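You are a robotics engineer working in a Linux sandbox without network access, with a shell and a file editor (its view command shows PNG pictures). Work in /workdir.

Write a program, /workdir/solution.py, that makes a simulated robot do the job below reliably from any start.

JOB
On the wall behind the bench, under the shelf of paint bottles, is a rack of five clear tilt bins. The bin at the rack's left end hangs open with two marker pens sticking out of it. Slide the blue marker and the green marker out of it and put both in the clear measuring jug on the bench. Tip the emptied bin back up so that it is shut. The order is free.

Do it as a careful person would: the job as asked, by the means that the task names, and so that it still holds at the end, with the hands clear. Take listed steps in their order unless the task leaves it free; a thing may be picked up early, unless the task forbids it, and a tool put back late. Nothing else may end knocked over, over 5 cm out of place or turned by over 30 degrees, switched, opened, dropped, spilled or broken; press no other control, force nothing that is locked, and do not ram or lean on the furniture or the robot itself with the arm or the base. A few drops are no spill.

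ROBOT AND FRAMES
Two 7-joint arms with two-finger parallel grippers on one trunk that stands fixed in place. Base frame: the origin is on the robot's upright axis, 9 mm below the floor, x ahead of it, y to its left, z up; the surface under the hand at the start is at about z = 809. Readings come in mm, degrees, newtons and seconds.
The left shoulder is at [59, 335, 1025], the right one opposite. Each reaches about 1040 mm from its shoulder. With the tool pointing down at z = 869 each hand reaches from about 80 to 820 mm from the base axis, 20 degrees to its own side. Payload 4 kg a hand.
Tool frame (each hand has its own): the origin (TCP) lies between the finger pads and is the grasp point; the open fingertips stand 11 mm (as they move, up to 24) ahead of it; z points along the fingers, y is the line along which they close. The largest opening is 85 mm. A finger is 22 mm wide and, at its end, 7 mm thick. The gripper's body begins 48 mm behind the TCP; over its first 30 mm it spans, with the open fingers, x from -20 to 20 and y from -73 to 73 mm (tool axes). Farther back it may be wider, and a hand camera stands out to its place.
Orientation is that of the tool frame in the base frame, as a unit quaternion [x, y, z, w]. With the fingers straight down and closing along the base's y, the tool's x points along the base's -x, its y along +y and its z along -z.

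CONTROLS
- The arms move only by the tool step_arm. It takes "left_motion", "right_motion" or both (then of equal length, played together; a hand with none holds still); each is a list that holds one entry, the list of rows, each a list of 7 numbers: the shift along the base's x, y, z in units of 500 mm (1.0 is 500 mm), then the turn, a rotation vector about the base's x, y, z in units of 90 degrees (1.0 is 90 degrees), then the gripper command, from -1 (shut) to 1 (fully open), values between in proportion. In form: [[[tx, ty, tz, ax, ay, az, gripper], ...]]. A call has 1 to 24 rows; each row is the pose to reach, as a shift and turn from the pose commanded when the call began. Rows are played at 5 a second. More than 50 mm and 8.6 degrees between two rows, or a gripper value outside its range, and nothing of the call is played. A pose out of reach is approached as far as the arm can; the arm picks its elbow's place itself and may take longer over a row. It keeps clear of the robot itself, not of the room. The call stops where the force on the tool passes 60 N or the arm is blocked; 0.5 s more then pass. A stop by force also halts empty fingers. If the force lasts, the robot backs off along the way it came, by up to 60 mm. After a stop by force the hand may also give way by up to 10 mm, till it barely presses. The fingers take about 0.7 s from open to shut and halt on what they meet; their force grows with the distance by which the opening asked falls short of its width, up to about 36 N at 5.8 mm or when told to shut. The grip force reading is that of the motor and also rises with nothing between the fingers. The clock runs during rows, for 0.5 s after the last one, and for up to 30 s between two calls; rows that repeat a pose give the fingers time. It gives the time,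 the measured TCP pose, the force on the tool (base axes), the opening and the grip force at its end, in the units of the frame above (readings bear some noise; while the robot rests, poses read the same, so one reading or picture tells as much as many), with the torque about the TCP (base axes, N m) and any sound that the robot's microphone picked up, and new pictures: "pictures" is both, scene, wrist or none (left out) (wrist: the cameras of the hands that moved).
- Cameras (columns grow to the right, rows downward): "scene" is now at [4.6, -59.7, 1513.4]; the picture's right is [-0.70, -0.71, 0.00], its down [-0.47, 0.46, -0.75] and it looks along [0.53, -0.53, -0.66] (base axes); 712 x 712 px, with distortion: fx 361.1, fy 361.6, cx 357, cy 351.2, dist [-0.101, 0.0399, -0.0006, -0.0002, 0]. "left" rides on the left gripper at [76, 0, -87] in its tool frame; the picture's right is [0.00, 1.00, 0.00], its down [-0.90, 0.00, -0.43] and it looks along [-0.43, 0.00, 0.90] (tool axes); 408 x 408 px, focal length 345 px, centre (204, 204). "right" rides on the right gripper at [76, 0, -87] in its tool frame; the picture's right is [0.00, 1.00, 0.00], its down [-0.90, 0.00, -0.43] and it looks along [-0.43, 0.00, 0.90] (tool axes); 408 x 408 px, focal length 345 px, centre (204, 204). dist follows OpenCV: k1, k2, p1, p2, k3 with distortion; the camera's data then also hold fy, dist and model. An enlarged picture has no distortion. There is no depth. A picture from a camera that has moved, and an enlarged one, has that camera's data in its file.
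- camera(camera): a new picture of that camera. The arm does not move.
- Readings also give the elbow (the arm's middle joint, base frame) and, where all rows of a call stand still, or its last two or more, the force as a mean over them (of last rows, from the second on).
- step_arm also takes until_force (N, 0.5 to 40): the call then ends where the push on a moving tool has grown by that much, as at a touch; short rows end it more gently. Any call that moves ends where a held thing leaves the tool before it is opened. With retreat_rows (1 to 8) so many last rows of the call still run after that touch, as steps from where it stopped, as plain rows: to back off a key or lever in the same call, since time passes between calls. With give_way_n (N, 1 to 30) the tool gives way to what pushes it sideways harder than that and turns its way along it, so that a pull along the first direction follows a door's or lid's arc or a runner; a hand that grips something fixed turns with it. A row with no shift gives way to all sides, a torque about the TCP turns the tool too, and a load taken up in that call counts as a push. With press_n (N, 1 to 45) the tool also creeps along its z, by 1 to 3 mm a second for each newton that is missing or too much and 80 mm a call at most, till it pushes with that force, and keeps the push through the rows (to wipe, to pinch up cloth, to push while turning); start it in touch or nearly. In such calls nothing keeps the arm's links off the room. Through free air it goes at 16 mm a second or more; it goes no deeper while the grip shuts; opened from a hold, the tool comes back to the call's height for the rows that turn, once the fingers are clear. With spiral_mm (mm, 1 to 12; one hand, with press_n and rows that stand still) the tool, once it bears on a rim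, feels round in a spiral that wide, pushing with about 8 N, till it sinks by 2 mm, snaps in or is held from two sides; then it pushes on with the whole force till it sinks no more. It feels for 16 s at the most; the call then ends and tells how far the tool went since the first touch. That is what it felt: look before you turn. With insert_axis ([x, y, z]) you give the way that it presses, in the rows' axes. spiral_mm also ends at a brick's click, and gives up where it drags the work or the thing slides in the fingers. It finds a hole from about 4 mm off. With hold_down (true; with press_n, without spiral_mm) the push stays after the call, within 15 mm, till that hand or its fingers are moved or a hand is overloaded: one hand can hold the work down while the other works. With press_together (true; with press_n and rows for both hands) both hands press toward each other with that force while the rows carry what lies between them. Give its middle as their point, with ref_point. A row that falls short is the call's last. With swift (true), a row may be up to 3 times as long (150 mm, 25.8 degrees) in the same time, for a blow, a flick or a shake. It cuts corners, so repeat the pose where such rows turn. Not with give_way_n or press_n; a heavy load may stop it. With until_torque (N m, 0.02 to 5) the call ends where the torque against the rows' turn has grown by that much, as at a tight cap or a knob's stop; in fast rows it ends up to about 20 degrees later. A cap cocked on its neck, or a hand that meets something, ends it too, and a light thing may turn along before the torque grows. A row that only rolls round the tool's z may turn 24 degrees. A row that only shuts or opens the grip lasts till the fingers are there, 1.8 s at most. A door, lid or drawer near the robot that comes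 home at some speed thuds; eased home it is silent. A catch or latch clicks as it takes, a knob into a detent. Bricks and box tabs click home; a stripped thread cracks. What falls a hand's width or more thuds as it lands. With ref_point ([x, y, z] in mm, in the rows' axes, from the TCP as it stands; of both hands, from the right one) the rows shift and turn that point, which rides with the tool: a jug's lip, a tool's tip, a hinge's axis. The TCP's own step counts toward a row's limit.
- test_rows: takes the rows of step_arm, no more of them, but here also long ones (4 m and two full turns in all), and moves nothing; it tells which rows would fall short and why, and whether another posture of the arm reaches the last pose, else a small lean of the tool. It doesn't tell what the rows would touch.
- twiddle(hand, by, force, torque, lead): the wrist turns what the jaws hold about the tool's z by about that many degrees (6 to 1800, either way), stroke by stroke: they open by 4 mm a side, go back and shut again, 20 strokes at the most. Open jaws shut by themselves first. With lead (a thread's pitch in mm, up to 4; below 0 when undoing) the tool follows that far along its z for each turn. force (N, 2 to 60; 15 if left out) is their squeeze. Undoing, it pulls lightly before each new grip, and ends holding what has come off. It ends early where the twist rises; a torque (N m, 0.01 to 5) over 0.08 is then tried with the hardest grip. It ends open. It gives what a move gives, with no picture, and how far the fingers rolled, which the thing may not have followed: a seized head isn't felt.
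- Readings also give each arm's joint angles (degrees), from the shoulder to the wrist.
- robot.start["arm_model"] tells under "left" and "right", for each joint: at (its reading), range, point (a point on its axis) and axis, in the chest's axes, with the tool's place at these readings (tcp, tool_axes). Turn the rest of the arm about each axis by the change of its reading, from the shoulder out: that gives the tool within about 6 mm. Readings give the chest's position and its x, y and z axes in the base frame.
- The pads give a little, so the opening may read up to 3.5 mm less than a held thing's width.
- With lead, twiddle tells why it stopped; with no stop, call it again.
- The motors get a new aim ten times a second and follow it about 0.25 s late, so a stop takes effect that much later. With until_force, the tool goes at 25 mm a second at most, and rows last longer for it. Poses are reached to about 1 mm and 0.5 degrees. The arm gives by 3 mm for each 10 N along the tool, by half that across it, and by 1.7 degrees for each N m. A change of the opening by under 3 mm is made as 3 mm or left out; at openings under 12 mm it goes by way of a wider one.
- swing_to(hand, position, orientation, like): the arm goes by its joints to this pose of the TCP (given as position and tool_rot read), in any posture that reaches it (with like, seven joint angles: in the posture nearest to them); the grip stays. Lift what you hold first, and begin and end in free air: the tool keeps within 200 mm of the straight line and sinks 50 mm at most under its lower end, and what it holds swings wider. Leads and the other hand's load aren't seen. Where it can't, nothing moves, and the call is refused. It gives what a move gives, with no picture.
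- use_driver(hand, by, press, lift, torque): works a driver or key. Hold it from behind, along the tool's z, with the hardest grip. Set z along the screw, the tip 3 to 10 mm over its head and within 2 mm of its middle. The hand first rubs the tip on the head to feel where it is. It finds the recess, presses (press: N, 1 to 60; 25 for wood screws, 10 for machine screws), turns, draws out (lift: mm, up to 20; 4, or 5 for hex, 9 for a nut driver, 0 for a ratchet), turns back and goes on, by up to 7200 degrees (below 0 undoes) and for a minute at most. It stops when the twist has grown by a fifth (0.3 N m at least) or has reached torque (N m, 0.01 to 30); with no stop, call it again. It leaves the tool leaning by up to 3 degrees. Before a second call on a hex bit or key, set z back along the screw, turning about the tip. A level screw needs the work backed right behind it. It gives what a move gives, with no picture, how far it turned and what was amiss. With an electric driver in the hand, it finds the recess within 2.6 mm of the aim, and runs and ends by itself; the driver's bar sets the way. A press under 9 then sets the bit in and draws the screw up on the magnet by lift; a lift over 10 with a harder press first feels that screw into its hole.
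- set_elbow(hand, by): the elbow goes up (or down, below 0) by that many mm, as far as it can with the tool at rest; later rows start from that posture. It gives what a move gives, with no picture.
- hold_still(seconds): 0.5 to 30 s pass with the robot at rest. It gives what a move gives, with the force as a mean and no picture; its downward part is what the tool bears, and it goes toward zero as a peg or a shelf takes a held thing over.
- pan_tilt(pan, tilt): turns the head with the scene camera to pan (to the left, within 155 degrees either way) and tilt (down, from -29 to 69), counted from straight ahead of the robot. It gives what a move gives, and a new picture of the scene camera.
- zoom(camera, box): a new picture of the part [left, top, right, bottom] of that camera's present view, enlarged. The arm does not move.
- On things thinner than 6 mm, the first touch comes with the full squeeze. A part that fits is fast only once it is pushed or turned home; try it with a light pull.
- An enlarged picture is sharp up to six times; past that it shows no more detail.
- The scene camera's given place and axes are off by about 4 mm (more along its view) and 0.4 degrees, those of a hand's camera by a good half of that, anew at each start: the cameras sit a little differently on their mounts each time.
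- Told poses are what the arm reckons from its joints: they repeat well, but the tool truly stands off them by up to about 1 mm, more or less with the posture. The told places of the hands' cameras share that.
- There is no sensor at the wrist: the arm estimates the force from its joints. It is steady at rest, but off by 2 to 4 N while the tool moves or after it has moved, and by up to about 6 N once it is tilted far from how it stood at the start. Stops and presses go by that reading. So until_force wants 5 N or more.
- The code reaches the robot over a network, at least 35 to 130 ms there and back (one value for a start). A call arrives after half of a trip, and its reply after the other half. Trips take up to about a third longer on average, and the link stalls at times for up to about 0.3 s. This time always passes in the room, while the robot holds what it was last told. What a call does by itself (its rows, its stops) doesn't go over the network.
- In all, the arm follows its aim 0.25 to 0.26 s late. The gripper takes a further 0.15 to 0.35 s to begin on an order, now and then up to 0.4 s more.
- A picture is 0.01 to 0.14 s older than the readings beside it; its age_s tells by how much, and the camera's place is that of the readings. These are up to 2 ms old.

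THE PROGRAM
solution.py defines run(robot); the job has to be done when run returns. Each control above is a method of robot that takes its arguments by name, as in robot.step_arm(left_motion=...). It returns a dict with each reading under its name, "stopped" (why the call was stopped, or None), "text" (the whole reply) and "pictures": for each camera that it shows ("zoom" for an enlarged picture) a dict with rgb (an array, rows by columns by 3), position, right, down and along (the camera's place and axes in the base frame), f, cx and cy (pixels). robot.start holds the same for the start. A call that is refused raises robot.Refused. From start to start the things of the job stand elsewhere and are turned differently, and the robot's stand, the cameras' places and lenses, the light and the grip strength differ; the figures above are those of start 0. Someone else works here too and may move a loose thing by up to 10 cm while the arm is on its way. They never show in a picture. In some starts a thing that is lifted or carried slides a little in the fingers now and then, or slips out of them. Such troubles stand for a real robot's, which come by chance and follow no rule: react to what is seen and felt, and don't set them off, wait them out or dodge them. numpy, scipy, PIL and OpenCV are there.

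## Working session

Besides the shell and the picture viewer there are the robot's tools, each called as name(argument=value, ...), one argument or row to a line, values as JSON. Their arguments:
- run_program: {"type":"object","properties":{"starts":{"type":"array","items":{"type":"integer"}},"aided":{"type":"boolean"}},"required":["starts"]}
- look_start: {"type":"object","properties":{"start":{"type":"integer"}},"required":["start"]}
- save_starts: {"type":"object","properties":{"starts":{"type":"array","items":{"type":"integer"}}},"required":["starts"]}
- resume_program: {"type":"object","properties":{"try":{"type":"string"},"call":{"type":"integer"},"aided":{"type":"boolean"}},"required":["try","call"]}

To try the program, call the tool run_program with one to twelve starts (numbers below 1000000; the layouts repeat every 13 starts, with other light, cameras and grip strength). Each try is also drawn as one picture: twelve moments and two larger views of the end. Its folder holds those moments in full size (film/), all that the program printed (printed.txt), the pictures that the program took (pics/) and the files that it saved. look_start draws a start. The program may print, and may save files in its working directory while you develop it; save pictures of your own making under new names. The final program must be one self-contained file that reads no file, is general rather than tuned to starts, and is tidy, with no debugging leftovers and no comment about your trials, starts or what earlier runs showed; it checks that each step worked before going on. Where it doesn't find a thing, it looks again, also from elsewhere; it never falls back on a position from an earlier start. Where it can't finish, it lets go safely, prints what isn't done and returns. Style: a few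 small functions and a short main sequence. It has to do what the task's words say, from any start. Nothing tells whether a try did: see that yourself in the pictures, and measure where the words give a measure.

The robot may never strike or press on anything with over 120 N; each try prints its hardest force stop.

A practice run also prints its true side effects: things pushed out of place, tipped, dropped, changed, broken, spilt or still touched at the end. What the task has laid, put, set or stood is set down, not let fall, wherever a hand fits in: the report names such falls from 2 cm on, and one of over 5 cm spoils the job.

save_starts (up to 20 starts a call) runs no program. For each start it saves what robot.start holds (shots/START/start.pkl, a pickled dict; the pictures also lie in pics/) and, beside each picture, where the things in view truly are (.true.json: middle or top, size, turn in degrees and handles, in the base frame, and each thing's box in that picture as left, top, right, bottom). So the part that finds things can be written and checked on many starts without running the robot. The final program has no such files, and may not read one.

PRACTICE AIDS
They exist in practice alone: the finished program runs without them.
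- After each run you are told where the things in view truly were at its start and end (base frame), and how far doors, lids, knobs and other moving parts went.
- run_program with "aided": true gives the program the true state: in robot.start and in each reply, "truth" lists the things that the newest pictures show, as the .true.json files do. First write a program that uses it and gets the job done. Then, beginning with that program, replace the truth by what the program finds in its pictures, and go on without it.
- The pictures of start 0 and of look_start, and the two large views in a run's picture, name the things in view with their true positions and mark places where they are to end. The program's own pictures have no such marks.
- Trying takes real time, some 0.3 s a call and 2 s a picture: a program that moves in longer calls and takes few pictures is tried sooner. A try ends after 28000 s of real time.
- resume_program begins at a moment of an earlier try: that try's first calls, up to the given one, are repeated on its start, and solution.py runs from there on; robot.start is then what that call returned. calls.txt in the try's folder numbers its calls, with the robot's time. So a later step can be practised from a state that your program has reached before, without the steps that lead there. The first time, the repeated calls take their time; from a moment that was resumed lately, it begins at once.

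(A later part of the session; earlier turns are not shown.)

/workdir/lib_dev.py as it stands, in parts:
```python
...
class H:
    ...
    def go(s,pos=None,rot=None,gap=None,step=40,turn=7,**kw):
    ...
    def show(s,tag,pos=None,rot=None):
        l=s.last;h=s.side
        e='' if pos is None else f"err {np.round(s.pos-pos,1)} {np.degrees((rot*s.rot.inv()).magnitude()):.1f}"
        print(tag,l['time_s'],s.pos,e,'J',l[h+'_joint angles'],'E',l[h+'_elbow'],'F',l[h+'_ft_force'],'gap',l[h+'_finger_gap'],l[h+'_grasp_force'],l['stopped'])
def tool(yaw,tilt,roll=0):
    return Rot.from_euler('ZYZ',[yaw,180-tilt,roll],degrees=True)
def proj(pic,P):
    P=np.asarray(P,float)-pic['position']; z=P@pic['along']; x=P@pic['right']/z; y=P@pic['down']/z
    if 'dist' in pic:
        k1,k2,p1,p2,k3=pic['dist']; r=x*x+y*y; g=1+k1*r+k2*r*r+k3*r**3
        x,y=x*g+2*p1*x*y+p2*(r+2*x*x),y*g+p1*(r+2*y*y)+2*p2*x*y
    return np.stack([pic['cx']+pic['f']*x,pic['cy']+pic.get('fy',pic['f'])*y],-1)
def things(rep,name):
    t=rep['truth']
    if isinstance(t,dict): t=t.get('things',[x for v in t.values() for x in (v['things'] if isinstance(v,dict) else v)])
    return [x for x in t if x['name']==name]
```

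View /workdir/tmp/a.png

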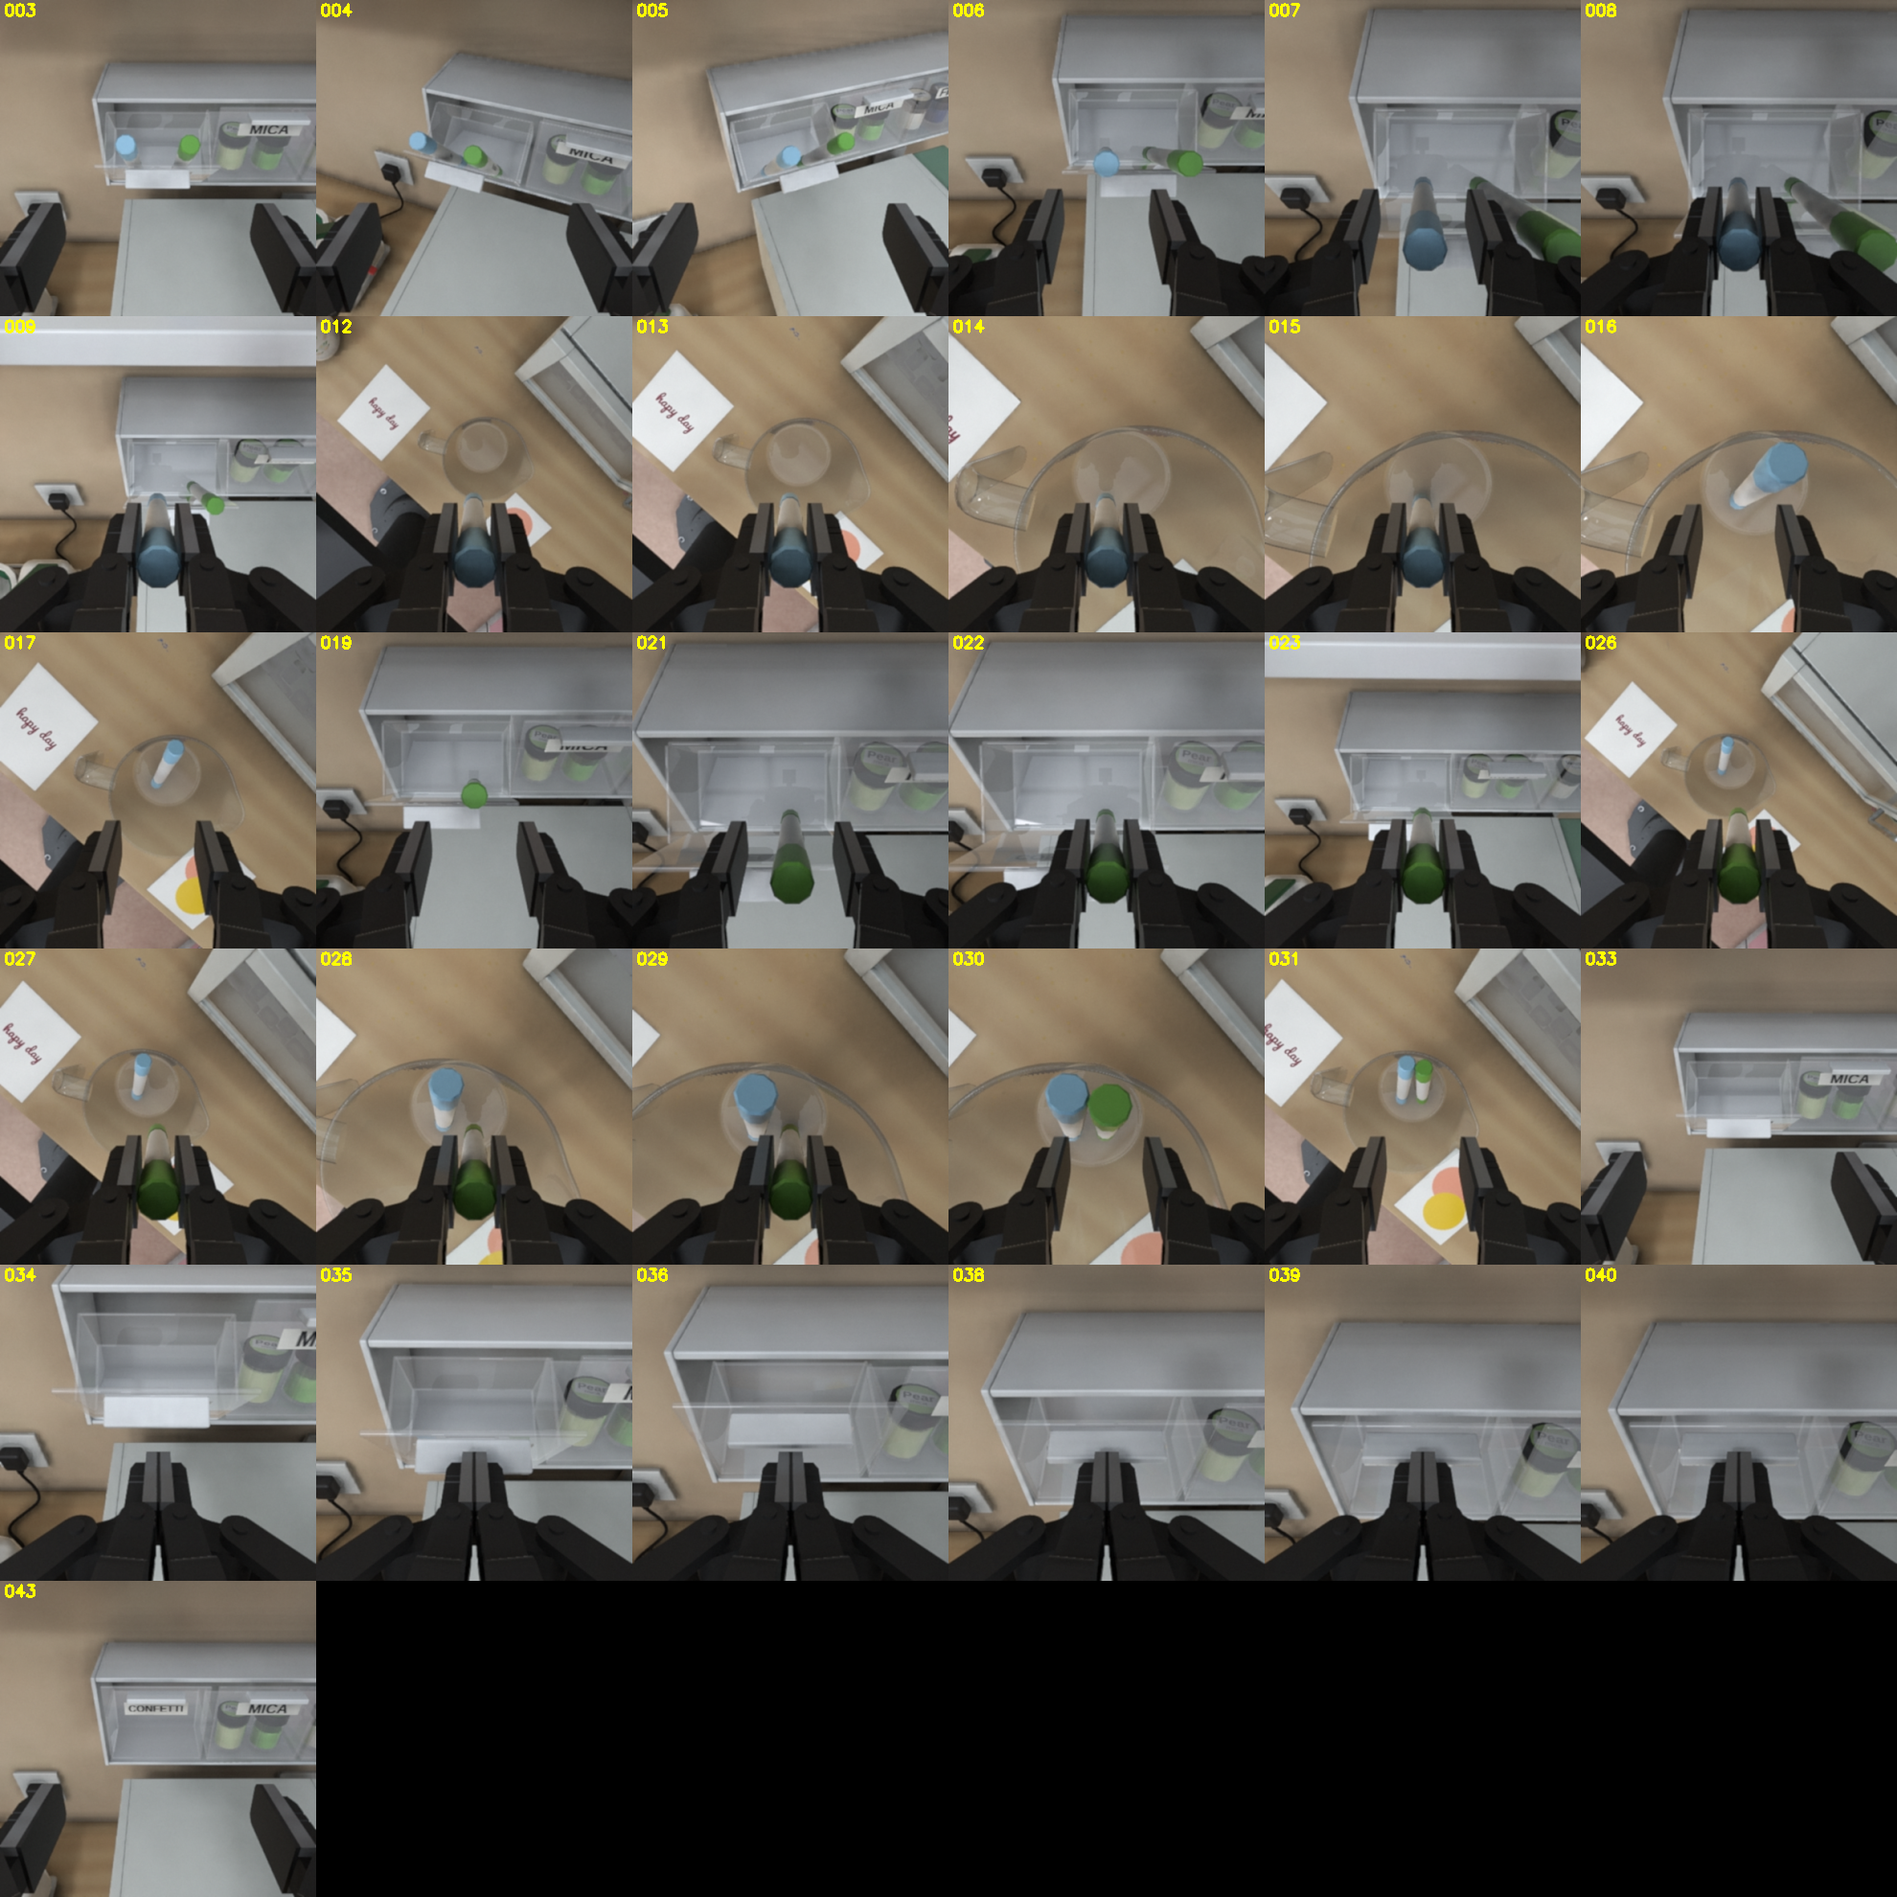

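```bash
cd /workdir; cat > e3.py <<'E'
PIV={2:None}
def run(robot):
    data=[]
    def keep(tag,rep,side=None):
        data.append(dict(tag=tag,pics=rep['pictures'],truth=rep['truth'],read={k:v for k,v in rep.items() if k not in('pictures','truth')},side=side))
        print('   #',tag,[(t['name'][:6],t['centre'],t.get('tilt',t.get('now')),t.get('yaw')) for t in rep['truth'] if t['name'] in('marker pen','measuring jug','first confetti bin')],rep.get('heard'))
    try: job(robot,keep)
    finally: pickle.dump(data,open('data.pkl','wb'))
def job(robot,keep):
    st=robot.start; up=np.array([0,0,1.])
    keep('start',st)
    pan=st['head pan, tilt'][0]
    side='left' if pan>0 else 'right'
    sg=1 if side=='left' else -1
    sh=np.array([60,sg*330,1025.])
    h=H(robot,side)
    e=lambda y: np.array([np.cos(np.radians(y)),np.sin(np.radians(y)),0])
    bear=sg*75 if abs(pan)<60 else 0
    h.last=robot.swing_to(hand=side,position=list(sh+(420 if bear else 500)*e(bear)+[0,0,150]),orientation=list(tool(bear,20 if bear else 10,180).as_quat()),like=[-sg*bear*sg,0,0,90,0,70,0])
    h.show('swing')
    r=robot.pan_tilt(pan=pan,tilt=25); keep('scene',r)
    b=things(r,'first confetti bin')[0]
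    u,v=proj(r['pictures']['scene'],b['centre'])
    keep('scenez2',robot.zoom(camera='scene',box=[186,166,526,506]))
    keep('scenez6',robot.zoom(camera='scene',box=[int(u-60),int(v-60),int(u+60),int(v+60)]))
    piv=np.array(b['pivot'])
    ax=np.array(b['axis']); ax/=np.linalg.norm(ax); n=np.array([-ax[1],ax[0],0]); yaw=np.degrees(np.arctan2(n[1],n[0]))
    a=-n*np.sin(np.radians(38))+up*np.cos(np.radians(38))
    cen=piv-40.3*n+64.5*up
    bench=piv[2]-304
    def pick_yaw(P):
        best=None
        for dy in range(-90,91,10):
            w=(P-164*e(yaw+dy)-sh)[:2]; d=np.linalg.norm(w)
            c=abs(dy)+3*max(0,250-d)+3*max(0,d-520)-0.05*w[0]
            if best is None or c<best[0]: best=(c,yaw+dy)
        return best[1]
    def look_pens():
        for k in (-1,1):
            keep('pens',h.go(piv-125*n+190*up+55*k*ax,tool(yaw,58,180),gap=85,pictures='wrist'),side)
    look_pens()
    jug=None
    for u in (-50,-300,200):
        P=piv-380*n+u*ax; y=pick_yaw(P-50*n); P[2]=bench+380
        keep('search',h.go(P-70*e(y),tool(y,32,180),pictures='wrist'),side)
        if things(h.last,'measuring jug'): jug=things(h.last,'measuring jug')[0]
        if jug and u!=-50: break
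    def axis(jug):
        jy=np.radians(jug['yaw']); J=np.array(jug['centre'])-14.5*np.array([np.cos(jy),np.sin(jy),0]); J[2]=bench
        return J
    J=axis(jug); print('jug u,v',(J-piv)@ax,-(J-piv)@n,'shoulder u,v',(sh-piv)@ax,-(sh-piv)@n)
    for k in (-1,1):
        g=cen+25*k*ax+59*a
        R=tool(yaw,60,180); z=R.apply([0,0,1])
        h.go(piv-200*n+170*up,R)
        if k==1: look_pens()
        h.go(g-70*z,R,gap=42)
        h.go(g,R,step=20)
        h.go(g,R,gap=0)
        keep('pulled',h.go(g+130*a,R,step=20,pictures='wrist'),side)
        tip=R.inv().apply(-134*a)
        for hgt in (280,180,180):
            if h.last[side+'_finger_gap']<8: break
            y=pick_yaw(J); R2=tool(y,32,180)
            keep('hover',h.go(J-55*e(y)+hgt*up-R2.apply(tip),R2,pictures='wrist'),side)
            J0=J
            if things(h.last,'measuring jug'): J=axis(things(h.last,'measuring jug')[0])
            if hgt==180 and np.linalg.norm(J-J0)<5: break
        spot=J+R2.apply([0,15*k,0])*[1,1,0]+14*e(y)
        if h.last[side+'_finger_gap']>8: h.go(spot+170*up-R2.apply(tip),R2)
        if h.last[side+'_finger_gap']>8: keep('in',h.go(spot+40*up-R2.apply(tip),R2,step=20,pictures='wrist'),side)
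        if h.last[side+'_finger_gap']>8:
            h.go(spot-10*up-R2.apply(tip),R2,step=4,until_force=5); print('touch',h.pos+R2.apply(tip)-spot)
            h.go(gap=36)
            h.go(h.pos+100*up)
        else:
            print('LOST')
            robot.hold_still(seconds=2)
            keep('lost',h.go(gap=85,pictures='both'),side)
        keep('placed',h.go(J-55*e(y)+200*up-R2.apply(tip),R2,gap=85,pictures='wrist'),side)
        h.go(h.pos+60*up)
    R=tool(yaw,65,180); z=R.apply([0,0,1])
    def at(ang,r,out):
        ang=np.radians(ang); return piv+r*(-n*np.sin(ang)+up*np.cos(ang))+out*(-n*np.cos(ang)-up*np.sin(ang))
    keep('open',h.go(piv-190*n+130*up,tool(yaw,70,180),gap=85,pictures='wrist'),side)
    h.go(at(38,95,20)-35*n-22*z,R,gap=0)
    for ang in (25,10,-5):
        h.go(at(ang,98,20)-22*z-5*n,R,step=4 if ang>0 else 1.2,until_force=12)
        print(h.last.get('heard'), (h.pos-piv)@n,(h.pos-piv)[2])
        if h.last['stopped']: break
    h.go(h.pos-60*n)
    keep('shut',h.go(piv-190*n+130*up,tool(yaw,70,180),gap=85,pictures='wrist'),side)
E
sed -i 's/like=\[-sg\*bear\*sg,/like=[-sg*bear,/' e3.py
cat lib_dev.py e3.py > solution.py
```

```text
(no output)
```

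run_program(
  starts=[0,2,5,7],
  aided=true,
)

```text
start 0: the program ran to its end; ended at 86 s after 45 calls; force stops 0; side effects: none; picture: runs/005_start0/film.png
truly, at the start (base frame, mm): measuring jug middle [396.0, -517.0, 881.0], turned -103.0 degrees; first confetti bin middle [764.0, -595.0, 1157.0], turned to 38.0 degrees (shut 0.0, open 38.0); heat press top platen middle [658.0, 157.0, 912.0], turned to -0.8 degrees (shut 0.0, open 62.0); wrapped mug blank middle [327.0, -215.0, 857.0], turned -95.0 degrees; misprinted card middle [312.0, -384.0, 809.0], turned -95.0 degrees; coaster blank middle [368.0, 244.0, 811.0], turned -4.0 degrees; mug press clamp lever middle [695.0, -363.0, 984.0], turned to 0.0 degrees (shut 0.0, open 50.0); heat press heat dial middle [631.0, -11.0, 907.0], turned to 0.0 degrees (shut 0.0, open 180.0); coaster blank middle [355.0, 94.0, 811.0], turned -8.0 degrees; heat press middle [702.0, 106.0, 874.0], turned -95.0 degrees; heat press power switch middle [719.0, 1.0, 903.0], turned to -0.0 degrees (shut 0.0, open 40.0); misprinted card middle [339.0, -85.0, 809.0], turned -95.0 degrees; mug press power switch middle [686.0, -407.0, 865.0], turned to -0.0 degrees (shut 0.0, open 40.0); mug press middle [697.0, -288.0, 869.0], turned -95.0 degrees; drying cabinet door middle [513.0, -676.0, 929.0], turned to 0.0 degrees (shut 0.0, open 115.0); mug press heater jaw middle [704.0, -204.0, 870.0], slid to -0.0 (shut 0.0, open 5.0)
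truly, at the end (base frame, mm): marker pen middle [384.0, -507.0, 883.0], turned -34.0 degrees; measuring jug middle [396.0, -517.0, 881.0], turned -103.0 degrees; marker pen middle [390.0, -527.0, 886.0], turned -29.0 degrees; first confetti bin middle [792.0, -597.0, 1150.0], turned to -0.0 degrees (shut 0.0, open 38.0); glitter jar middle [790.0, -595.0, 1394.0], turned -110.0 degrees; first mica bin middle [781.0, -722.0, 1150.0], turned to -0.0 degrees (shut 0.0, open 38.0); mica jar middle [792.0, -698.0, 1141.0], turned -112.0 degrees; glitter jar middle [782.0, -657.0, 1394.0], turned -115.0 degrees; heat press top platen middle [658.0, 157.0, 912.0], turned to -0.8 degrees (shut 0.0, open 62.0); mica jar middle [787.0, -748.0, 1141.0], turned -98.0 degrees; glitter jar middle [779.0, -720.0, 1394.0], turned -107.0 degrees; acrylic paint bottle middle [799.0, -489.0, 1419.0], turned -94.0 degrees; acrylic paint bottle middle [802.0, -444.0, 1419.0], turned -83.0 degrees; glitter jar middle [773.0, -781.0, 1394.0], turned -99.0 degrees; flock jar middle [781.0, -822.0, 1141.0], turned -103.0 degrees; drying cabinet door middle [513.0, -676.0, 929.0], turned to 0.0 degrees (shut 0.0, open 115.0)
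truly, parts that move: first confetti bin turns from 0 (shut) to 38 (open) degrees: 38 at the start, -0 to 38 on the way, -0 at the end; heat press top platen turns from 0 (shut) to 62 (open) degrees: -0.8 at the start, -0.8 to -0.8 on the way, -0.8 at the end; mug press clamp lever turns from 0 (shut) to 50 (open) degrees: 0 at the start, 0 to 0 on the way, 0 at the end; heat press heat dial turns from 0 (shut) to 180 (open) degrees: 0 at the start, 0 to 0 on the way, 0 at the end; heat press power switch turns from 0 (shut) to 40 (open) degrees: -0 at the start, -0 to -0 on the way, -0 at the end; mug press power switch turns from 0 (shut) to 40 (open) degrees: -0 at the start, -0 to -0 on the way, -0 at the end; drying cabinet door turns from 0 (shut) to 115 (open) degrees: 0 at the start, 0 to 0 on the way, 0 at the end; mug press heater jaw slides from 0 (shut) to 5 (open) mm: -0 at the start, -0 to -0 on the way, -0 at the end
253.1, 1430.0] F [-0.7, -0.1, -0.7] gap 36.0 0.0 None
go 70.0 [ 321.8 -509.  1140.1] err [ 0.5  0.5 -0.9] 0.3 J [-130.4, -20.5, -42.8, 107.8, -45.5, 90.8, 95.3] E [152.8, -210.0, 1416.9] F [-0.8, 0.5, -0.2] gap 85.1 0.0 None
   # placed [('marker', [384.0, -507.0, 883.0], 27, -34.0), ('measur', [396.0, -517.0, 881.0], 0, -103.0), ('marker', [390.0, -527.0, 886.0], 20, -29.0), ('first ', [764.0, -595.0, 1157.0], 38.0, None)] None
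go 71.0 [ 322.2 -509.5 1200.4] err [ 0.4 -0.5  0.3] 0.1 J [-130.3, -20.0, -40.6, 96.8, -45.2, 99.6, 89.1] E [149.8, -213.1, 1419.2] F [-0.6, 0.8, -0.8] gap 85.1 0.1 None
go 73.0 [ 579.1 -578.2 1243.4] err [-0.7 -0.2  0.4] 0.3 J [-158.1, -16.7, -93.4, 103.2, -91.4, 61.1, 94.9] E [174.2, -271.0, 1426.1] F [-2.5, 0.1, -1.3] gap 85.1 0.1 None
   # open [('marker', [384.0, -507.0, 883.0], 27, -34.0), ('measur', [396.0, -517.0, 881.0], 0, -103.0), ('marker', [390.0, -527.0, 886.0], 20, -29.0), ('first ', [764.0, -595.0, 1157.0], 38.0, None)] None
go 74.6 [ 640.7 -583.  1184.4] err [ 0.4  0.4 -0.4] 0.6 J [-167.2, -28.6, -101.7, 99.6, -98.1, 63.2, 93.8] E [259.0, -272.0, 1390.9] F [-3.0, 0.2, -0.1] gap 0.0 29.0 None
go 77.6 [ 682.1 -587.7 1208.6] err [-2.8 -0.3  5.9] 0.2 J [-169.6, -31.7, -103.7, 89.7, -96.4, 62.3, 84.5] E [280.1, -275.9, 1379.9] F [-8.4, 2.6, 6.1] gap 0.0 25.8 None
None -87.20453394179654 95.59999999999991
go 79.5 [ 710.6 -589.8 1209.1] err [ 3.  -0.3 -6.2] 0.4 J [-171.3, -34.8, -104.8, 84.7, -96.9, 62.0, 80.5] E [300.0, -280.0, 1366.8] F [-2.3, 0.0, -1.0] gap 0.0 28.1 None
None -58.63102326582317 96.09999999999991
go 83.5 [ 721.  -590.4 1215.9] err [-11.8   1.3  -5.8] 0.6 J [-172.0, -35.7, -104.8, 81.9, -96.4, 62.2, 78.1] E [305.9, -282.0, 1363.0] F [-2.7, -0.6, -1.1] gap 0.0 26.4 stopped in row 17 (right hand): the force on the tool changed by as much as was asked; the commanded pose now lies on the row's line, as far along as the tool got
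thud -48.21910648215607 102.90000000000009
go 84.6 [ 661.1 -584.9 1215.4] err [-0.1  0.1 -0.5] 0.6 J [-167.2, -29.5, -100.6, 92.3, -94.9, 63.3, 85.6] E [264.9, -270.2, 1388.0] F [-1.7, 0.1, -0.5] gap 0.0 28.1 None
go 85.8 [ 580.3 -578.  1242.7] err [ 0.5 -0.  -0.3] 0.2 J [-157.4, -17.4, -92.3, 103.3, -91.9, 61.4, 94.6] E [176.9, -268.1, 1424.1] F [-2.2, 1.0, -0.4] gap 85.1 0.0 None
   # shut [('marker', [384.0, -507.0, 883.0], 27, -34.0), ('measur', [396.0, -517.0, 881.0], 0, -103.0), ('marker', [390.0, -527.0, 886.0], 20, -29.0), ('first ', [792.0, -597.0, 1150.0], -0.0, None)] None

start 2: the program ran to its end; ended at 80 s after 43 calls; force stops 0; side effects: none; picture: runs/005_start2/film.png
truly, at the start (base frame, mm): measuring jug middle [210.0, -604.0, 878.0], turned -95.0 degrees; drying cabinet door middle [96.0, -731.0, 926.0], turned to 0.0 degrees (shut 0.0, open 115.0); drying cabinet start key middle [-88.0, -723.0, 905.0], slid to -0.0 (shut 0.0, open 4.0); drying cabinet middle [52.0, -867.0, 925.0], turned 176.0 degrees; first mica bin middle [55.0, -1000.0, 1147.0], turned to -0.0 degrees (shut 0.0, open 38.0); first flock bin middle [-70.0, -991.0, 1147.0], turned to -0.0 degrees (shut 0.0, open 38.0); flock jar middle [-46.0, -1001.0, 1138.0], turned 168.0 degrees; flock jar middle [-96.0, -998.0, 1138.0], turned 155.0 degrees; wet watercolor card middle [45.0, -501.0, 806.0], turned 176.0 degrees; sand jar middle [-170.0, -992.0, 1138.0], turned 174.0 degrees; first sand bin middle [-195.0, -982.0, 1147.0], turned to -0.0 degrees (shut 0.0, open 38.0); glitter jar middle [-5.0, -993.0, 1390.0], turned 172.0 degrees; sand jar middle [-220.0, -989.0, 1138.0], turned -164.0 degrees; mug press clamp lever middle [412.0, -908.0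, 980.0], turned to 0.0 degrees (shut 0.0, open 50.0)
truly, at the end (base frame, mm): marker pen middle [214.0, -582.0, 872.0], turned -159.0 degrees; measuring jug middle [210.0, -604.0, 878.0], turned -95.0 degrees; marker pen middle [196.0, -565.0, 882.0], turned -142.0 degrees; first confetti bin middle [181.0, -988.0, 1154.0], turned to 28.1 degrees (shut 0.0, open 38.0); glitter jar middle [182.0, -1006.0, 1390.0], turned 161.0 degrees; first mica bin middle [55.0, -1000.0, 1147.0], turned to -0.0 degrees (shut 0.0, open 38.0); mica jar middle [79.0, -1010.0, 1138.0], turned 159.0 degrees; glitter jar middle [119.0, -1000.0, 1390.0], turned 156.0 degrees; mica jar middle [29.0, -1007.0, 1138.0], turned 173.0 degrees; glitter jar middle [56.0, -998.0, 1390.0], turned 164.0 degrees; acrylic paint bottle middle [288.0, -1014.0, 1415.0], turned 177.0 degrees; acrylic paint bottle middle [332.0, -1017.0, 1415.0], turned -172.0 degrees; glitter jar middle [-5.0, -993.0, 1390.0], turned 172.0 degrees; flock jar middle [-46.0, -1001.0, 1138.0], turned 168.0 degrees; drying cabinet door middle [96.0, -731.0, 926.0], turned to 0.0 degrees (shut 0.0, open 115.0); acrylic paint bottle middle [379.0, -1020.0, 1415.0], turned 170.0 degrees
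truly, parts that move: drying cabinet door turns from 0 (shut) to 115 (open) degrees: 0 at the start, 0 to 0 on the way, 0 at the end; drying cabinet start key slides from 0 (shut) to 4 (open) mm: -0 at the start, -0 to -0 on the way, -0 at the end; first mica bin turns from 0 (shut) to 38 (open) degrees: -0 at the start, -0 to -0 on the way, -0 at the end; first flock bin turns from 0 (shut) to 38 (open) degrees: -0 at the start, -0 to -0 on the way, -0 at the end; first sand bin turns from 0 (shut) to 38 (open) degrees: -0 at the start, -0 to -0 on the way, -0 at the end; mug press clamp lever turns from 0 (shut) to 50 (open) degrees: 0 at the start, 0 to 0 on the way, 0 at the end; first confetti bin turns from 0 (shut) to 38 (open) degrees: 38 at the start, 28 to 38 on the way, 28.1 at the end; mug press power switch turns from 0 (shut) to 40 (open) degrees: -0 at the start, -0 to -0 on the way, -0 at the end
ht hand): the force on the tool changed by as much as was asked; the commanded pose now lies on the row's line, as far along as the tool got
touch [-0.01244365 -0.61747456  3.9357611 ]
go 66.7 [ 204.  -574.1  941.9] err [0. 0. 0.] 0.2 J [-15.6, 7.1, 10.8, 131.8, 38.6, 53.1, -124.5] E [109.8, -350.0, 1441.9] F [-1.2, -0.5, 2.3] gap 35.9 0.1 None
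go 67.8 [ 204.2 -573.7 1041.8] err [ 0.2  0.4 -0.1] 0.3 J [-14.7, -3.3, 10.1, 119.5, 33.3, 72.7, -111.8] E [36.0, -329.0, 1445.1] F [0.1, -1.0, 0.8] gap 35.9 0.0 None
go 69.5 [ 255.3 -524.8 1137.5] err [ 0.3 -0.1 -0.5] 0.4 J [-8.5, -2.4, 2.9, 100.8, 29.9, 94.7, -113.7] E [42.0, -333.1, 1445.0] F [-0.9, -1.1, 0.7] gap 85.3 0.1 None
   # placed [('marker', [214.0, -582.0, 872.0], 40, -159.0), ('measur', [210.0, -604.0, 878.0], 0, -95.0), ('marker', [196.0, -565.0, 882.0], 22, -142.0), ('first ', [181.0, -981.0, 1153.0], 38.0, None)] None
go 70.4 [ 254.8 -524.5 1198.7] err [-0.5  0.3  1.2] 0.4 J [-8.4, -3.0, 3.0, 90.2, 30.7, 104.2, -108.0] E [38.1, -332.1, 1445.0] F [0.5, -0.4, 0.5] gap 85.3 0.1 None
go 72.6 [ 194.7 -796.4 1239.5] err [ 0.4  0.1 -0.5] 0.4 J [-21.8, -10.3, 22.2, 116.8, 82.0, 48.9, -95.9] E [-9.9, -308.1, 1439.1] F [-0.7, -0.1, 1.3] gap 85.3 0.0 None
   # open [('marker', [214.0, -582.0, 872.0], 40, -159.0), ('measur', [210.0, -604.0, 878.0], 0, -95.0), ('marker', [196.0, -565.0, 882.0], 22, -142.0), ('first ', [181.0, -981.0, 1153.0], 38.0, None)] None
go 74.7 [ 190.  -857.  1181.7] err [-0.   0.1 -0.1] 0.5 J [-27.3, -0.3, 31.9, 115.4, 83.2, 31.6, -97.8] E [58.0, -336.1, 1445.9] F [-0.6, -0.7, 1.8] gap 0.0 23.8 None
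go 78.1 [ 187.1 -898.3 1205.6] err [0.2 3.4 5.9] 0.5 J [-31.0, 3.5, 34.7, 107.5, 73.0, 25.6, -86.1] E [81.9, -350.8, 1445.0] F [-1.2, 1.3, 3.2] gap 0.0 19.7 stopped in row 13 (right hand): the force on the tool changed by as much as was asked; the commanded pose now lies on the row's line, as far along as the tool got
None -87.91187909729017 95.59999999999991
go 79.1 [ 190.5 -838.1 1205.3] err [-0.8  0.3 -0.3] 0.1 J [-25.7, -4.4, 29.3, 114.5, 78.4, 36.6, -92.3] E [31.0, -323.2, 1445.1] F [-0.3, -1.9, 2.3] gap 0.0 23.6 None
go 80.1 [ 194.9 -796.7 1240. ] err [ 0.6 -0.2  0. ] 0.2 J [-22.5, -10.4, 21.9, 116.9, 82.1, 48.2, -95.6] E [-10.0, -307.0, 1439.1] F [-0.2, 0.2, 2.8] gap 80.1 0.3 None
   # shut [('marker', [214.0, -582.0, 872.0], 40, -159.0), ('measur', [210.0, -604.0, 878.0], 0, -95.0), ('marker', [196.0, -565.0, 882.0], 22, -142.0), ('first ', [181.0, -988.0, 1154.0], 28.1, None)] None

start 5: the program ran to its end; ended at 86 s after 43 calls; force stops 0; side effects: none; picture: runs/005_start5/film.png
truly, at the start (base frame, mm): marker pen middle [607.0, -709.0, 1171.0], turned -43.0 degrees; measuring jug middle [261.0, -442.0, 875.0], turned -29.0 degrees; marker pen middle [573.0, -746.0, 1171.0], turned -43.0 degrees; first confetti bin middle [616.0, -751.0, 1150.0], turned to 38.0 degrees (shut 0.0, open 38.0); drying cabinet start key middle [247.0, -800.0, 902.0], slid to -0.0 (shut 0.0, open 4.0); drying cabinet door middle [368.0, -662.0, 923.0], turned to 0.0 degrees (shut 0.0, open 115.0); wet watercolor card middle [157.0, -557.0, 803.0], turned -133.0 degrees; drying cabinet middle [446.0, -782.0, 922.0], turned -133.0 degrees; filled resin mold middle [-41.0, -770.0, 808.0], turned -44.0 degrees; first flock bin middle [467.0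, -954.0, 1144.0], turned to -0.0 degrees (shut 0.0, open 38.0); flock jar middle [490.0, -942.0, 1135.0], turned -140.0 degrees; flock jar middle [456.0, -978.0, 1135.0], turned -154.0 degrees; first mica bin middle [552.0, -862.0, 1144.0], turned to -0.0 degrees (shut 0.0, open 38.0); mica jar middle [541.0, -887.0, 1135.0], turned -136.0 degrees; first sand bin middle [382.0, -1046.0, 1144.0], turned to -0.0 degrees (shut 0.0, open 38.0); sand jar middle [405.0, -1033.0, 1135.0], turned -135.0 degrees
truly, at the end (base frame, mm): marker pen middle [259.0, -432.0, 872.0], turned -96.0 degrees; measuring jug middle [261.0, -442.0, 875.0], turned -29.0 degrees; marker pen middle [239.0, -414.0, 879.0], turned -109.0 degrees; first confetti bin middle [623.0, -758.0, 1151.0], turned to 25.8 degrees (shut 0.0, open 38.0); glitter jar middle [636.0, -767.0, 1387.0], turned -148.0 degrees; first mica bin middle [552.0, -862.0, 1144.0], turned to -0.0 degrees (shut 0.0, open 38.0); mica jar middle [575.0, -850.0, 1135.0], turned -150.0 degrees; glitter jar middle [593.0, -812.0, 1387.0], turned -153.0 degrees; mica jar middle [541.0, -887.0, 1135.0], turned -136.0 degrees; glitter jar middle [552.0, -860.0, 1387.0], turned -144.0 degrees; acrylic paint bottle middle [709.0, -690.0, 1412.0], turned -132.0 degrees; acrylic paint bottle middle [739.0, -656.0, 1412.0], turned -121.0 degrees; glitter jar middle [509.0, -904.0, 1387.0], turned -137.0 degrees; flock jar middle [490.0, -942.0, 1135.0], turned -140.0 degrees; drying cabinet door middle [368.0, -662.0, 923.0], turned to 0.0 degrees (shut 0.0, open 115.0); acrylic paint bottle middle [771.0, -622.0, 1412.0], turned -138.0 degrees
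truly, parts that move: first confetti bin turns from 0 (shut) to 38 (open) degrees: 38 at the start, 25.8 to 38 on the way, 25.8 at the end; drying cabinet start key slides from 0 (shut) to 4 (open) mm: -0 at the start, -0 to -0 on the way, -0 at the end; drying cabinet door turns from 0 (shut) to 115 (open) degrees: 0 at the start, 0 to 0 on the way, 0 at the end; first flock bin turns from 0 (shut) to 38 (open) degrees: -0 at the start, -0 to -0 on the way, -0 at the end; first mica bin turns from 0 (shut) to 38 (open) degrees: -0 at the start, -0 to -0 on the way, -0 at the end; first sand bin turns from 0 (shut) to 38 (open) degrees: -0 at the start, -0 to -0 on the way, -0 at the end; mug press clamp lever turns from 0 (shut) to 50 (open) degrees: 0 at the start, 0 to 0 on the way, 0 at the end; mug press power switch turns from 0 (shut) to 40 (open) degrees: -0 at the start, -0 to -0 on the way, -0 at the end
rce on the tool changed by as much as was asked; the commanded pose now lies on the row's line, as far along as the tool got
touch [-0.5243076  0.6827648  4.8357611]
go 69.2 [ 237.9 -420.   938.8] err [ 0.3 -0.1  0. ] 0.2 J [-103.9, -40.6, -80.6, 132.0, -9.6, 54.7, -81.8] E [116.8, -57.0, 1340.1] F [0.8, -0.9, -1.0] gap 36.5 0.2 None
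go 70.4 [ 238.  -419.9 1038.4] err [ 0.1  0.1 -0.4] 0.3 J [-92.9, -37.1, -63.7, 119.9, -1.5, 72.6, -79.7] E [63.9, -71.0, 1356.9] F [-1.6, -0.5, -1.6] gap 36.5 0.0 None
go 72.1 [ 279.1 -363.3 1134.7] err [ 0.2 -0.4  0.7] 0.2 J [-93.5, -37.8, -64.7, 98.0, -2.1, 94.2, -80.7] E [66.9, -68.2, 1354.2] F [-0.6, -0.3, -2.0] gap 85.2 0.1 None
   # placed [('marker', [259.0, -432.0, 872.0], 35, -96.0), ('measur', [261.0, -442.0, 875.0], 0, -29.0), ('marker', [239.0, -414.0, 879.0], 23, -109.0), ('first ', [616.0, -751.0, 1150.0], 38.0, None)] None
go 73.2 [ 278.9 -363.4 1194.4] err [-0.2 -0.1 -0.3] 0.0 J [-93.8, -34.3, -62.9, 87.6, 1.2, 102.9, -79.0] E [67.0, -87.9, 1368.7] F [-0.2, -1.0, -2.7] gap 85.2 0.0 None
go 76.3 [ 480.7 -625.6 1235.8] err [-0.3 -0.1 -0.2] 0.3 J [-79.2, -12.6, -42.2, 116.7, 36.3, 3.9, -46.0] E [34.8, -237.1, 1435.1] F [1.2, -1.3, 1.0] gap 85.2 0.1 None
   # open [('marker', [259.0, -432.0, 872.0], 35, -96.0), ('measur', [261.0, -442.0, 875.0], 0, -29.0), ('marker', [239.0, -414.0, 879.0], 23, -109.0), ('first ', [616.0, -751.0, 1150.0], 38.0, None)] None
go 79.0 [ 525.6 -665.7 1177.5] err [ 0.1  1.2 -0.3] 0.4 J [-149.2, -7.7, -109.5, 112.7, 39.4, -0.4, -47.4] E [107.0, -286.0, 1441.1] F [0.6, -1.2, -0.8] gap 0.0 21.4 None
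go 82.6 [ 557.1 -695.9 1202.2] err [-1.1  1.5  6.5] 0.6 J [-174.9, -9.3, -134.1, 103.6, -3.4, 4.6, -4.0] E [131.0, -307.0, 1439.0] F [-0.2, 0.1, 0.4] gap 0.0 16.1 stopped in row 13 (right hand): the force on the tool changed by as much as was asked; the commanded pose now lies on the row's line, as far along as the tool got
None -86.30806282748127 96.20000000000005
go 84.3 [ 513.1 -654.9 1201.7] err [-0.1  0.1 -0.5] 0.2 J [-122.2, -7.8, -83.1, 111.5, 5.1, 4.4, -14.0] E [85.0, -270.0, 1441.1] F [0.7, -1.7, 0.2] gap 0.0 21.1 None
go 85.6 [ 480.4 -625.3 1236.2] err [-0.6  0.2  0.2] 0.1 J [-83.3, -13.5, -44.6, 116.4, 1.8, 3.7, -11.9] E [41.1, -229.3, 1433.0] F [1.4, -0.4, -0.8] gap 84.7 0.2 None
   # shut [('marker', [259.0, -432.0, 872.0], 35, -96.0), ('measur', [261.0, -442.0, 875.0], 0, -29.0), ('marker', [239.0, -414.0, 879.0], 23, -109.0), ('first ', [623.0, -758.0, 1151.0], 25.8, None)] None

start 7: the program ran to its end; ended at 80 s after 44 calls; force stops 0; side effects: none; picture: runs/005_start7/film.png
truly, at the start (base frame, mm): marker pen middle [848.0, -445.0, 1163.0], turned -39.0 degrees; measuring jug middle [718.0, -155.0, 867.0], turned 63.0 degrees; marker pen middle [817.0, -484.0, 1163.0], turned -39.0 degrees; first confetti bin middle [860.0, -487.0, 1142.0], turned to 38.0 degrees (shut 0.0, open 38.0); drying cabinet door middle [607.0, -414.0, 915.0], turned to 0.0 degrees (shut 0.0, open 115.0); wet watercolor card middle [389.0, -322.0, 795.0], turned -129.0 degrees; drying cabinet start key middle [495.0, -559.0, 894.0], slid to -0.0 (shut 0.0, open 4.0); drying cabinet middle [693.0, -528.0, 914.0], turned -129.0 degrees
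truly, at the end (base frame, mm): marker pen middle [704.0, -157.0, 864.0], turned 19.0 degrees; measuring jug middle [718.0, -155.0, 867.0], turned 63.0 degrees; marker pen middle [696.0, -183.0, 870.0], turned 3.0 degrees; first confetti bin middle [875.0, -499.0, 1140.0], turned to 13.4 degrees (shut 0.0, open 38.0); glitter jar middle [881.0, -502.0, 1379.0], turned -144.0 degrees; first mica bin middle [803.0, -602.0, 1136.0], turned to -0.0 degrees (shut 0.0, open 38.0); mica jar middle [825.0, -588.0, 1127.0], turned -146.0 degrees; glitter jar middle [841.0, -549.0, 1379.0], turned -150.0 degrees; mica jar middle [794.0, -627.0, 1127.0], turned -132.0 degrees; glitter jar middle [803.0, -600.0, 1379.0], turned -141.0 degrees; acrylic paint bottle middle [949.0, -420.0, 1404.0], turned -129.0 degrees; acrylic paint bottle middle [977.0, -384.0, 1404.0], turned -117.0 degrees; glitter jar middle [763.0, -646.0, 1379.0], turned -134.0 degrees; flock jar middle [746.0, -685.0, 1127.0], turned -137.0 degrees; drying cabinet door middle [607.0, -414.0, 915.0], turned to 0.0 degrees (shut 0.0, open 115.0); acrylic paint bottle middle [1006.0, -349.0, 1404.0], turned -135.0 degrees
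truly, parts that move: first confetti bin turns from 0 (shut) to 38 (open) degrees: 38 at the start, 13.4 to 38 on the way, 13.4 at the end; drying cabinet door turns from 0 (shut) to 115 (open) degrees: 0 at the start, 0 to 0 on the way, 0 at the end; drying cabinet start key slides from 0 (shut) to 4 (open) mm: -0 at the start, -0 to -0 on the way, -0 at the end; first chalk bin turns from 0 (shut) to 38 (open) degrees: -0 at the start, -0 to -0 on the way, -0 at the end; resin lamp start key slides from 0 (shut) to 4 (open) mm: -0 at the start, -0 to -0 on the way, -0 at the end; first mica bin turns from 0 (shut) to 38 (open) degrees: -0 at the start, -0 to -0 on the way, -0 at the end; first flock bin turns from 0 (shut) to 38 (open) degrees: -0 at the start, -0 to -0 on the way, -0 at the end; mug press clamp lever turns from 0 (shut) to 50 (open) degrees: 0 at the start, 0 to 0 on the way, 0 at the end
-183.3  931.4] err [ 0.   0.  -0.1] 0.0 J [-13.2, 46.7, -54.1, 88.1, 72.1, 48.4, -65.8] E [353.0, -407.1, 1317.1] F [-1.1, 3.1, 3.4] gap 36.0 0.1 None
go 66.4 [ 702.8 -184.2 1031.9] err [ 0.2 -0.9  0.5] 0.1 J [-15.2, 41.7, -61.1, 78.3, 61.7, 59.2, -53.3] E [324.0, -411.0, 1343.0] F [-1.8, 1.7, 3.4] gap 36.0 0.0 None
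go 68.1 [ 632.7 -168.3 1125. ] err [-0.5  0.6 -1. ] 0.3 J [-18.0, 30.9, -67.8, 78.3, 53.1, 67.6, -51.7] E [257.9, -404.1, 1388.8] F [-2.0, 3.1, 3.7] gap 85.1 0.0 None
   # placed [('marker', [704.0, -157.0, 864.0], 34, 19.0), ('measur', [718.0, -155.0, 867.0], 0, 63.0), ('marker', [696.0, -183.0, 870.0], 24, 3.0), ('first ', [860.0, -487.0, 1142.0], 38.0, None)] None
go 69.0 [ 632.3 -168.6 1186. ] err [-0.4 -0.3  1. ] 0.1 J [-16.0, 30.1, -69.7, 67.5, 51.3, 76.9, -45.8] E [256.0, -396.0, 1392.0] F [-1.6, 0.9, 4.6] gap 85.1 0.1 None
go 71.2 [ 717.8 -370.5 1227.1] err [ 0.9  0.2 -0.9] 0.5 J [-9.8, 27.0, -43.5, 83.4, 91.8, 70.5, -97.5] E [243.0, -369.0, 1401.8] F [-2.9, 4.0, 6.1] gap 85.1 0.1 None
   # open [('marker', [704.0, -157.0, 864.0], 34, 19.0), ('measur', [718.0, -155.0, 867.0], 0, 63.0), ('marker', [696.0, -183.0, 870.0], 24, 3.0), ('first ', [860.0, -487.0, 1142.0], 38.0, None)] None
go 73.4 [ 763.9 -408.8 1169.5] err [-0.1  0.4 -0.3] 0.5 J [-12.2, 34.1, -41.3, 78.3, 91.0, 65.5, -94.2] E [286.1, -386.0, 1375.9] F [-3.3, 4.8, 5.7] gap 0.0 33.3 None
go 76.5 [ 795.9 -436.  1194.1] err [-2.7  1.5  6.4] 0.5 J [-14.0, 36.9, -42.2, 69.4, 90.2, 63.9, -86.9] E [300.0, -397.1, 1364.0] F [-7.7, 6.5, 12.5] gap 0.0 31.7 None
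None -87.53457053989563 96.09999999999991
go 78.1 [ 805.6 -443.2 1198.1] err [-10.7   8.8  -2.2] 0.5 J [-14.0, 37.8, -41.8, 66.9, 89.7, 63.3, -84.8] E [304.9, -398.1, 1360.0] F [-4.7, 3.6, 4.6] gap 0.0 33.4 stopped in row 5 (right hand): the force on the tool changed by as much as was asked; the commanded pose now lies on the row's line, as far along as the tool got
None -75.46787264777109 100.09999999999991
go 79.0 [ 759.2 -404.8 1199.8] err [0.  0.4 1.7] 0.3 J [-12.1, 32.1, -41.9, 76.1, 88.8, 66.1, -91.2] E [274.0, -383.0, 1382.7] F [-4.5, 4.7, 4.7] gap 0.0 33.8 None
go 80.0 [ 716.4 -371.1 1227.1] err [-0.5 -0.4 -0.9] 0.2 J [-9.1, 27.0, -42.9, 83.2, 91.4, 71.0, -97.2] E [244.0, -367.2, 1402.1] F [-2.7, 5.3, 5.1] gap 81.5 0.1 None
   # shut [('marker', [704.0, -157.0, 864.0], 34, 19.0), ('measur', [718.0, -155.0, 867.0], 0, 63.0), ('marker', [696.0, -183.0, 870.0], 24, 3.0), ('first ', [875.0, -499.0, 1140.0], 13.4, None)] None
```

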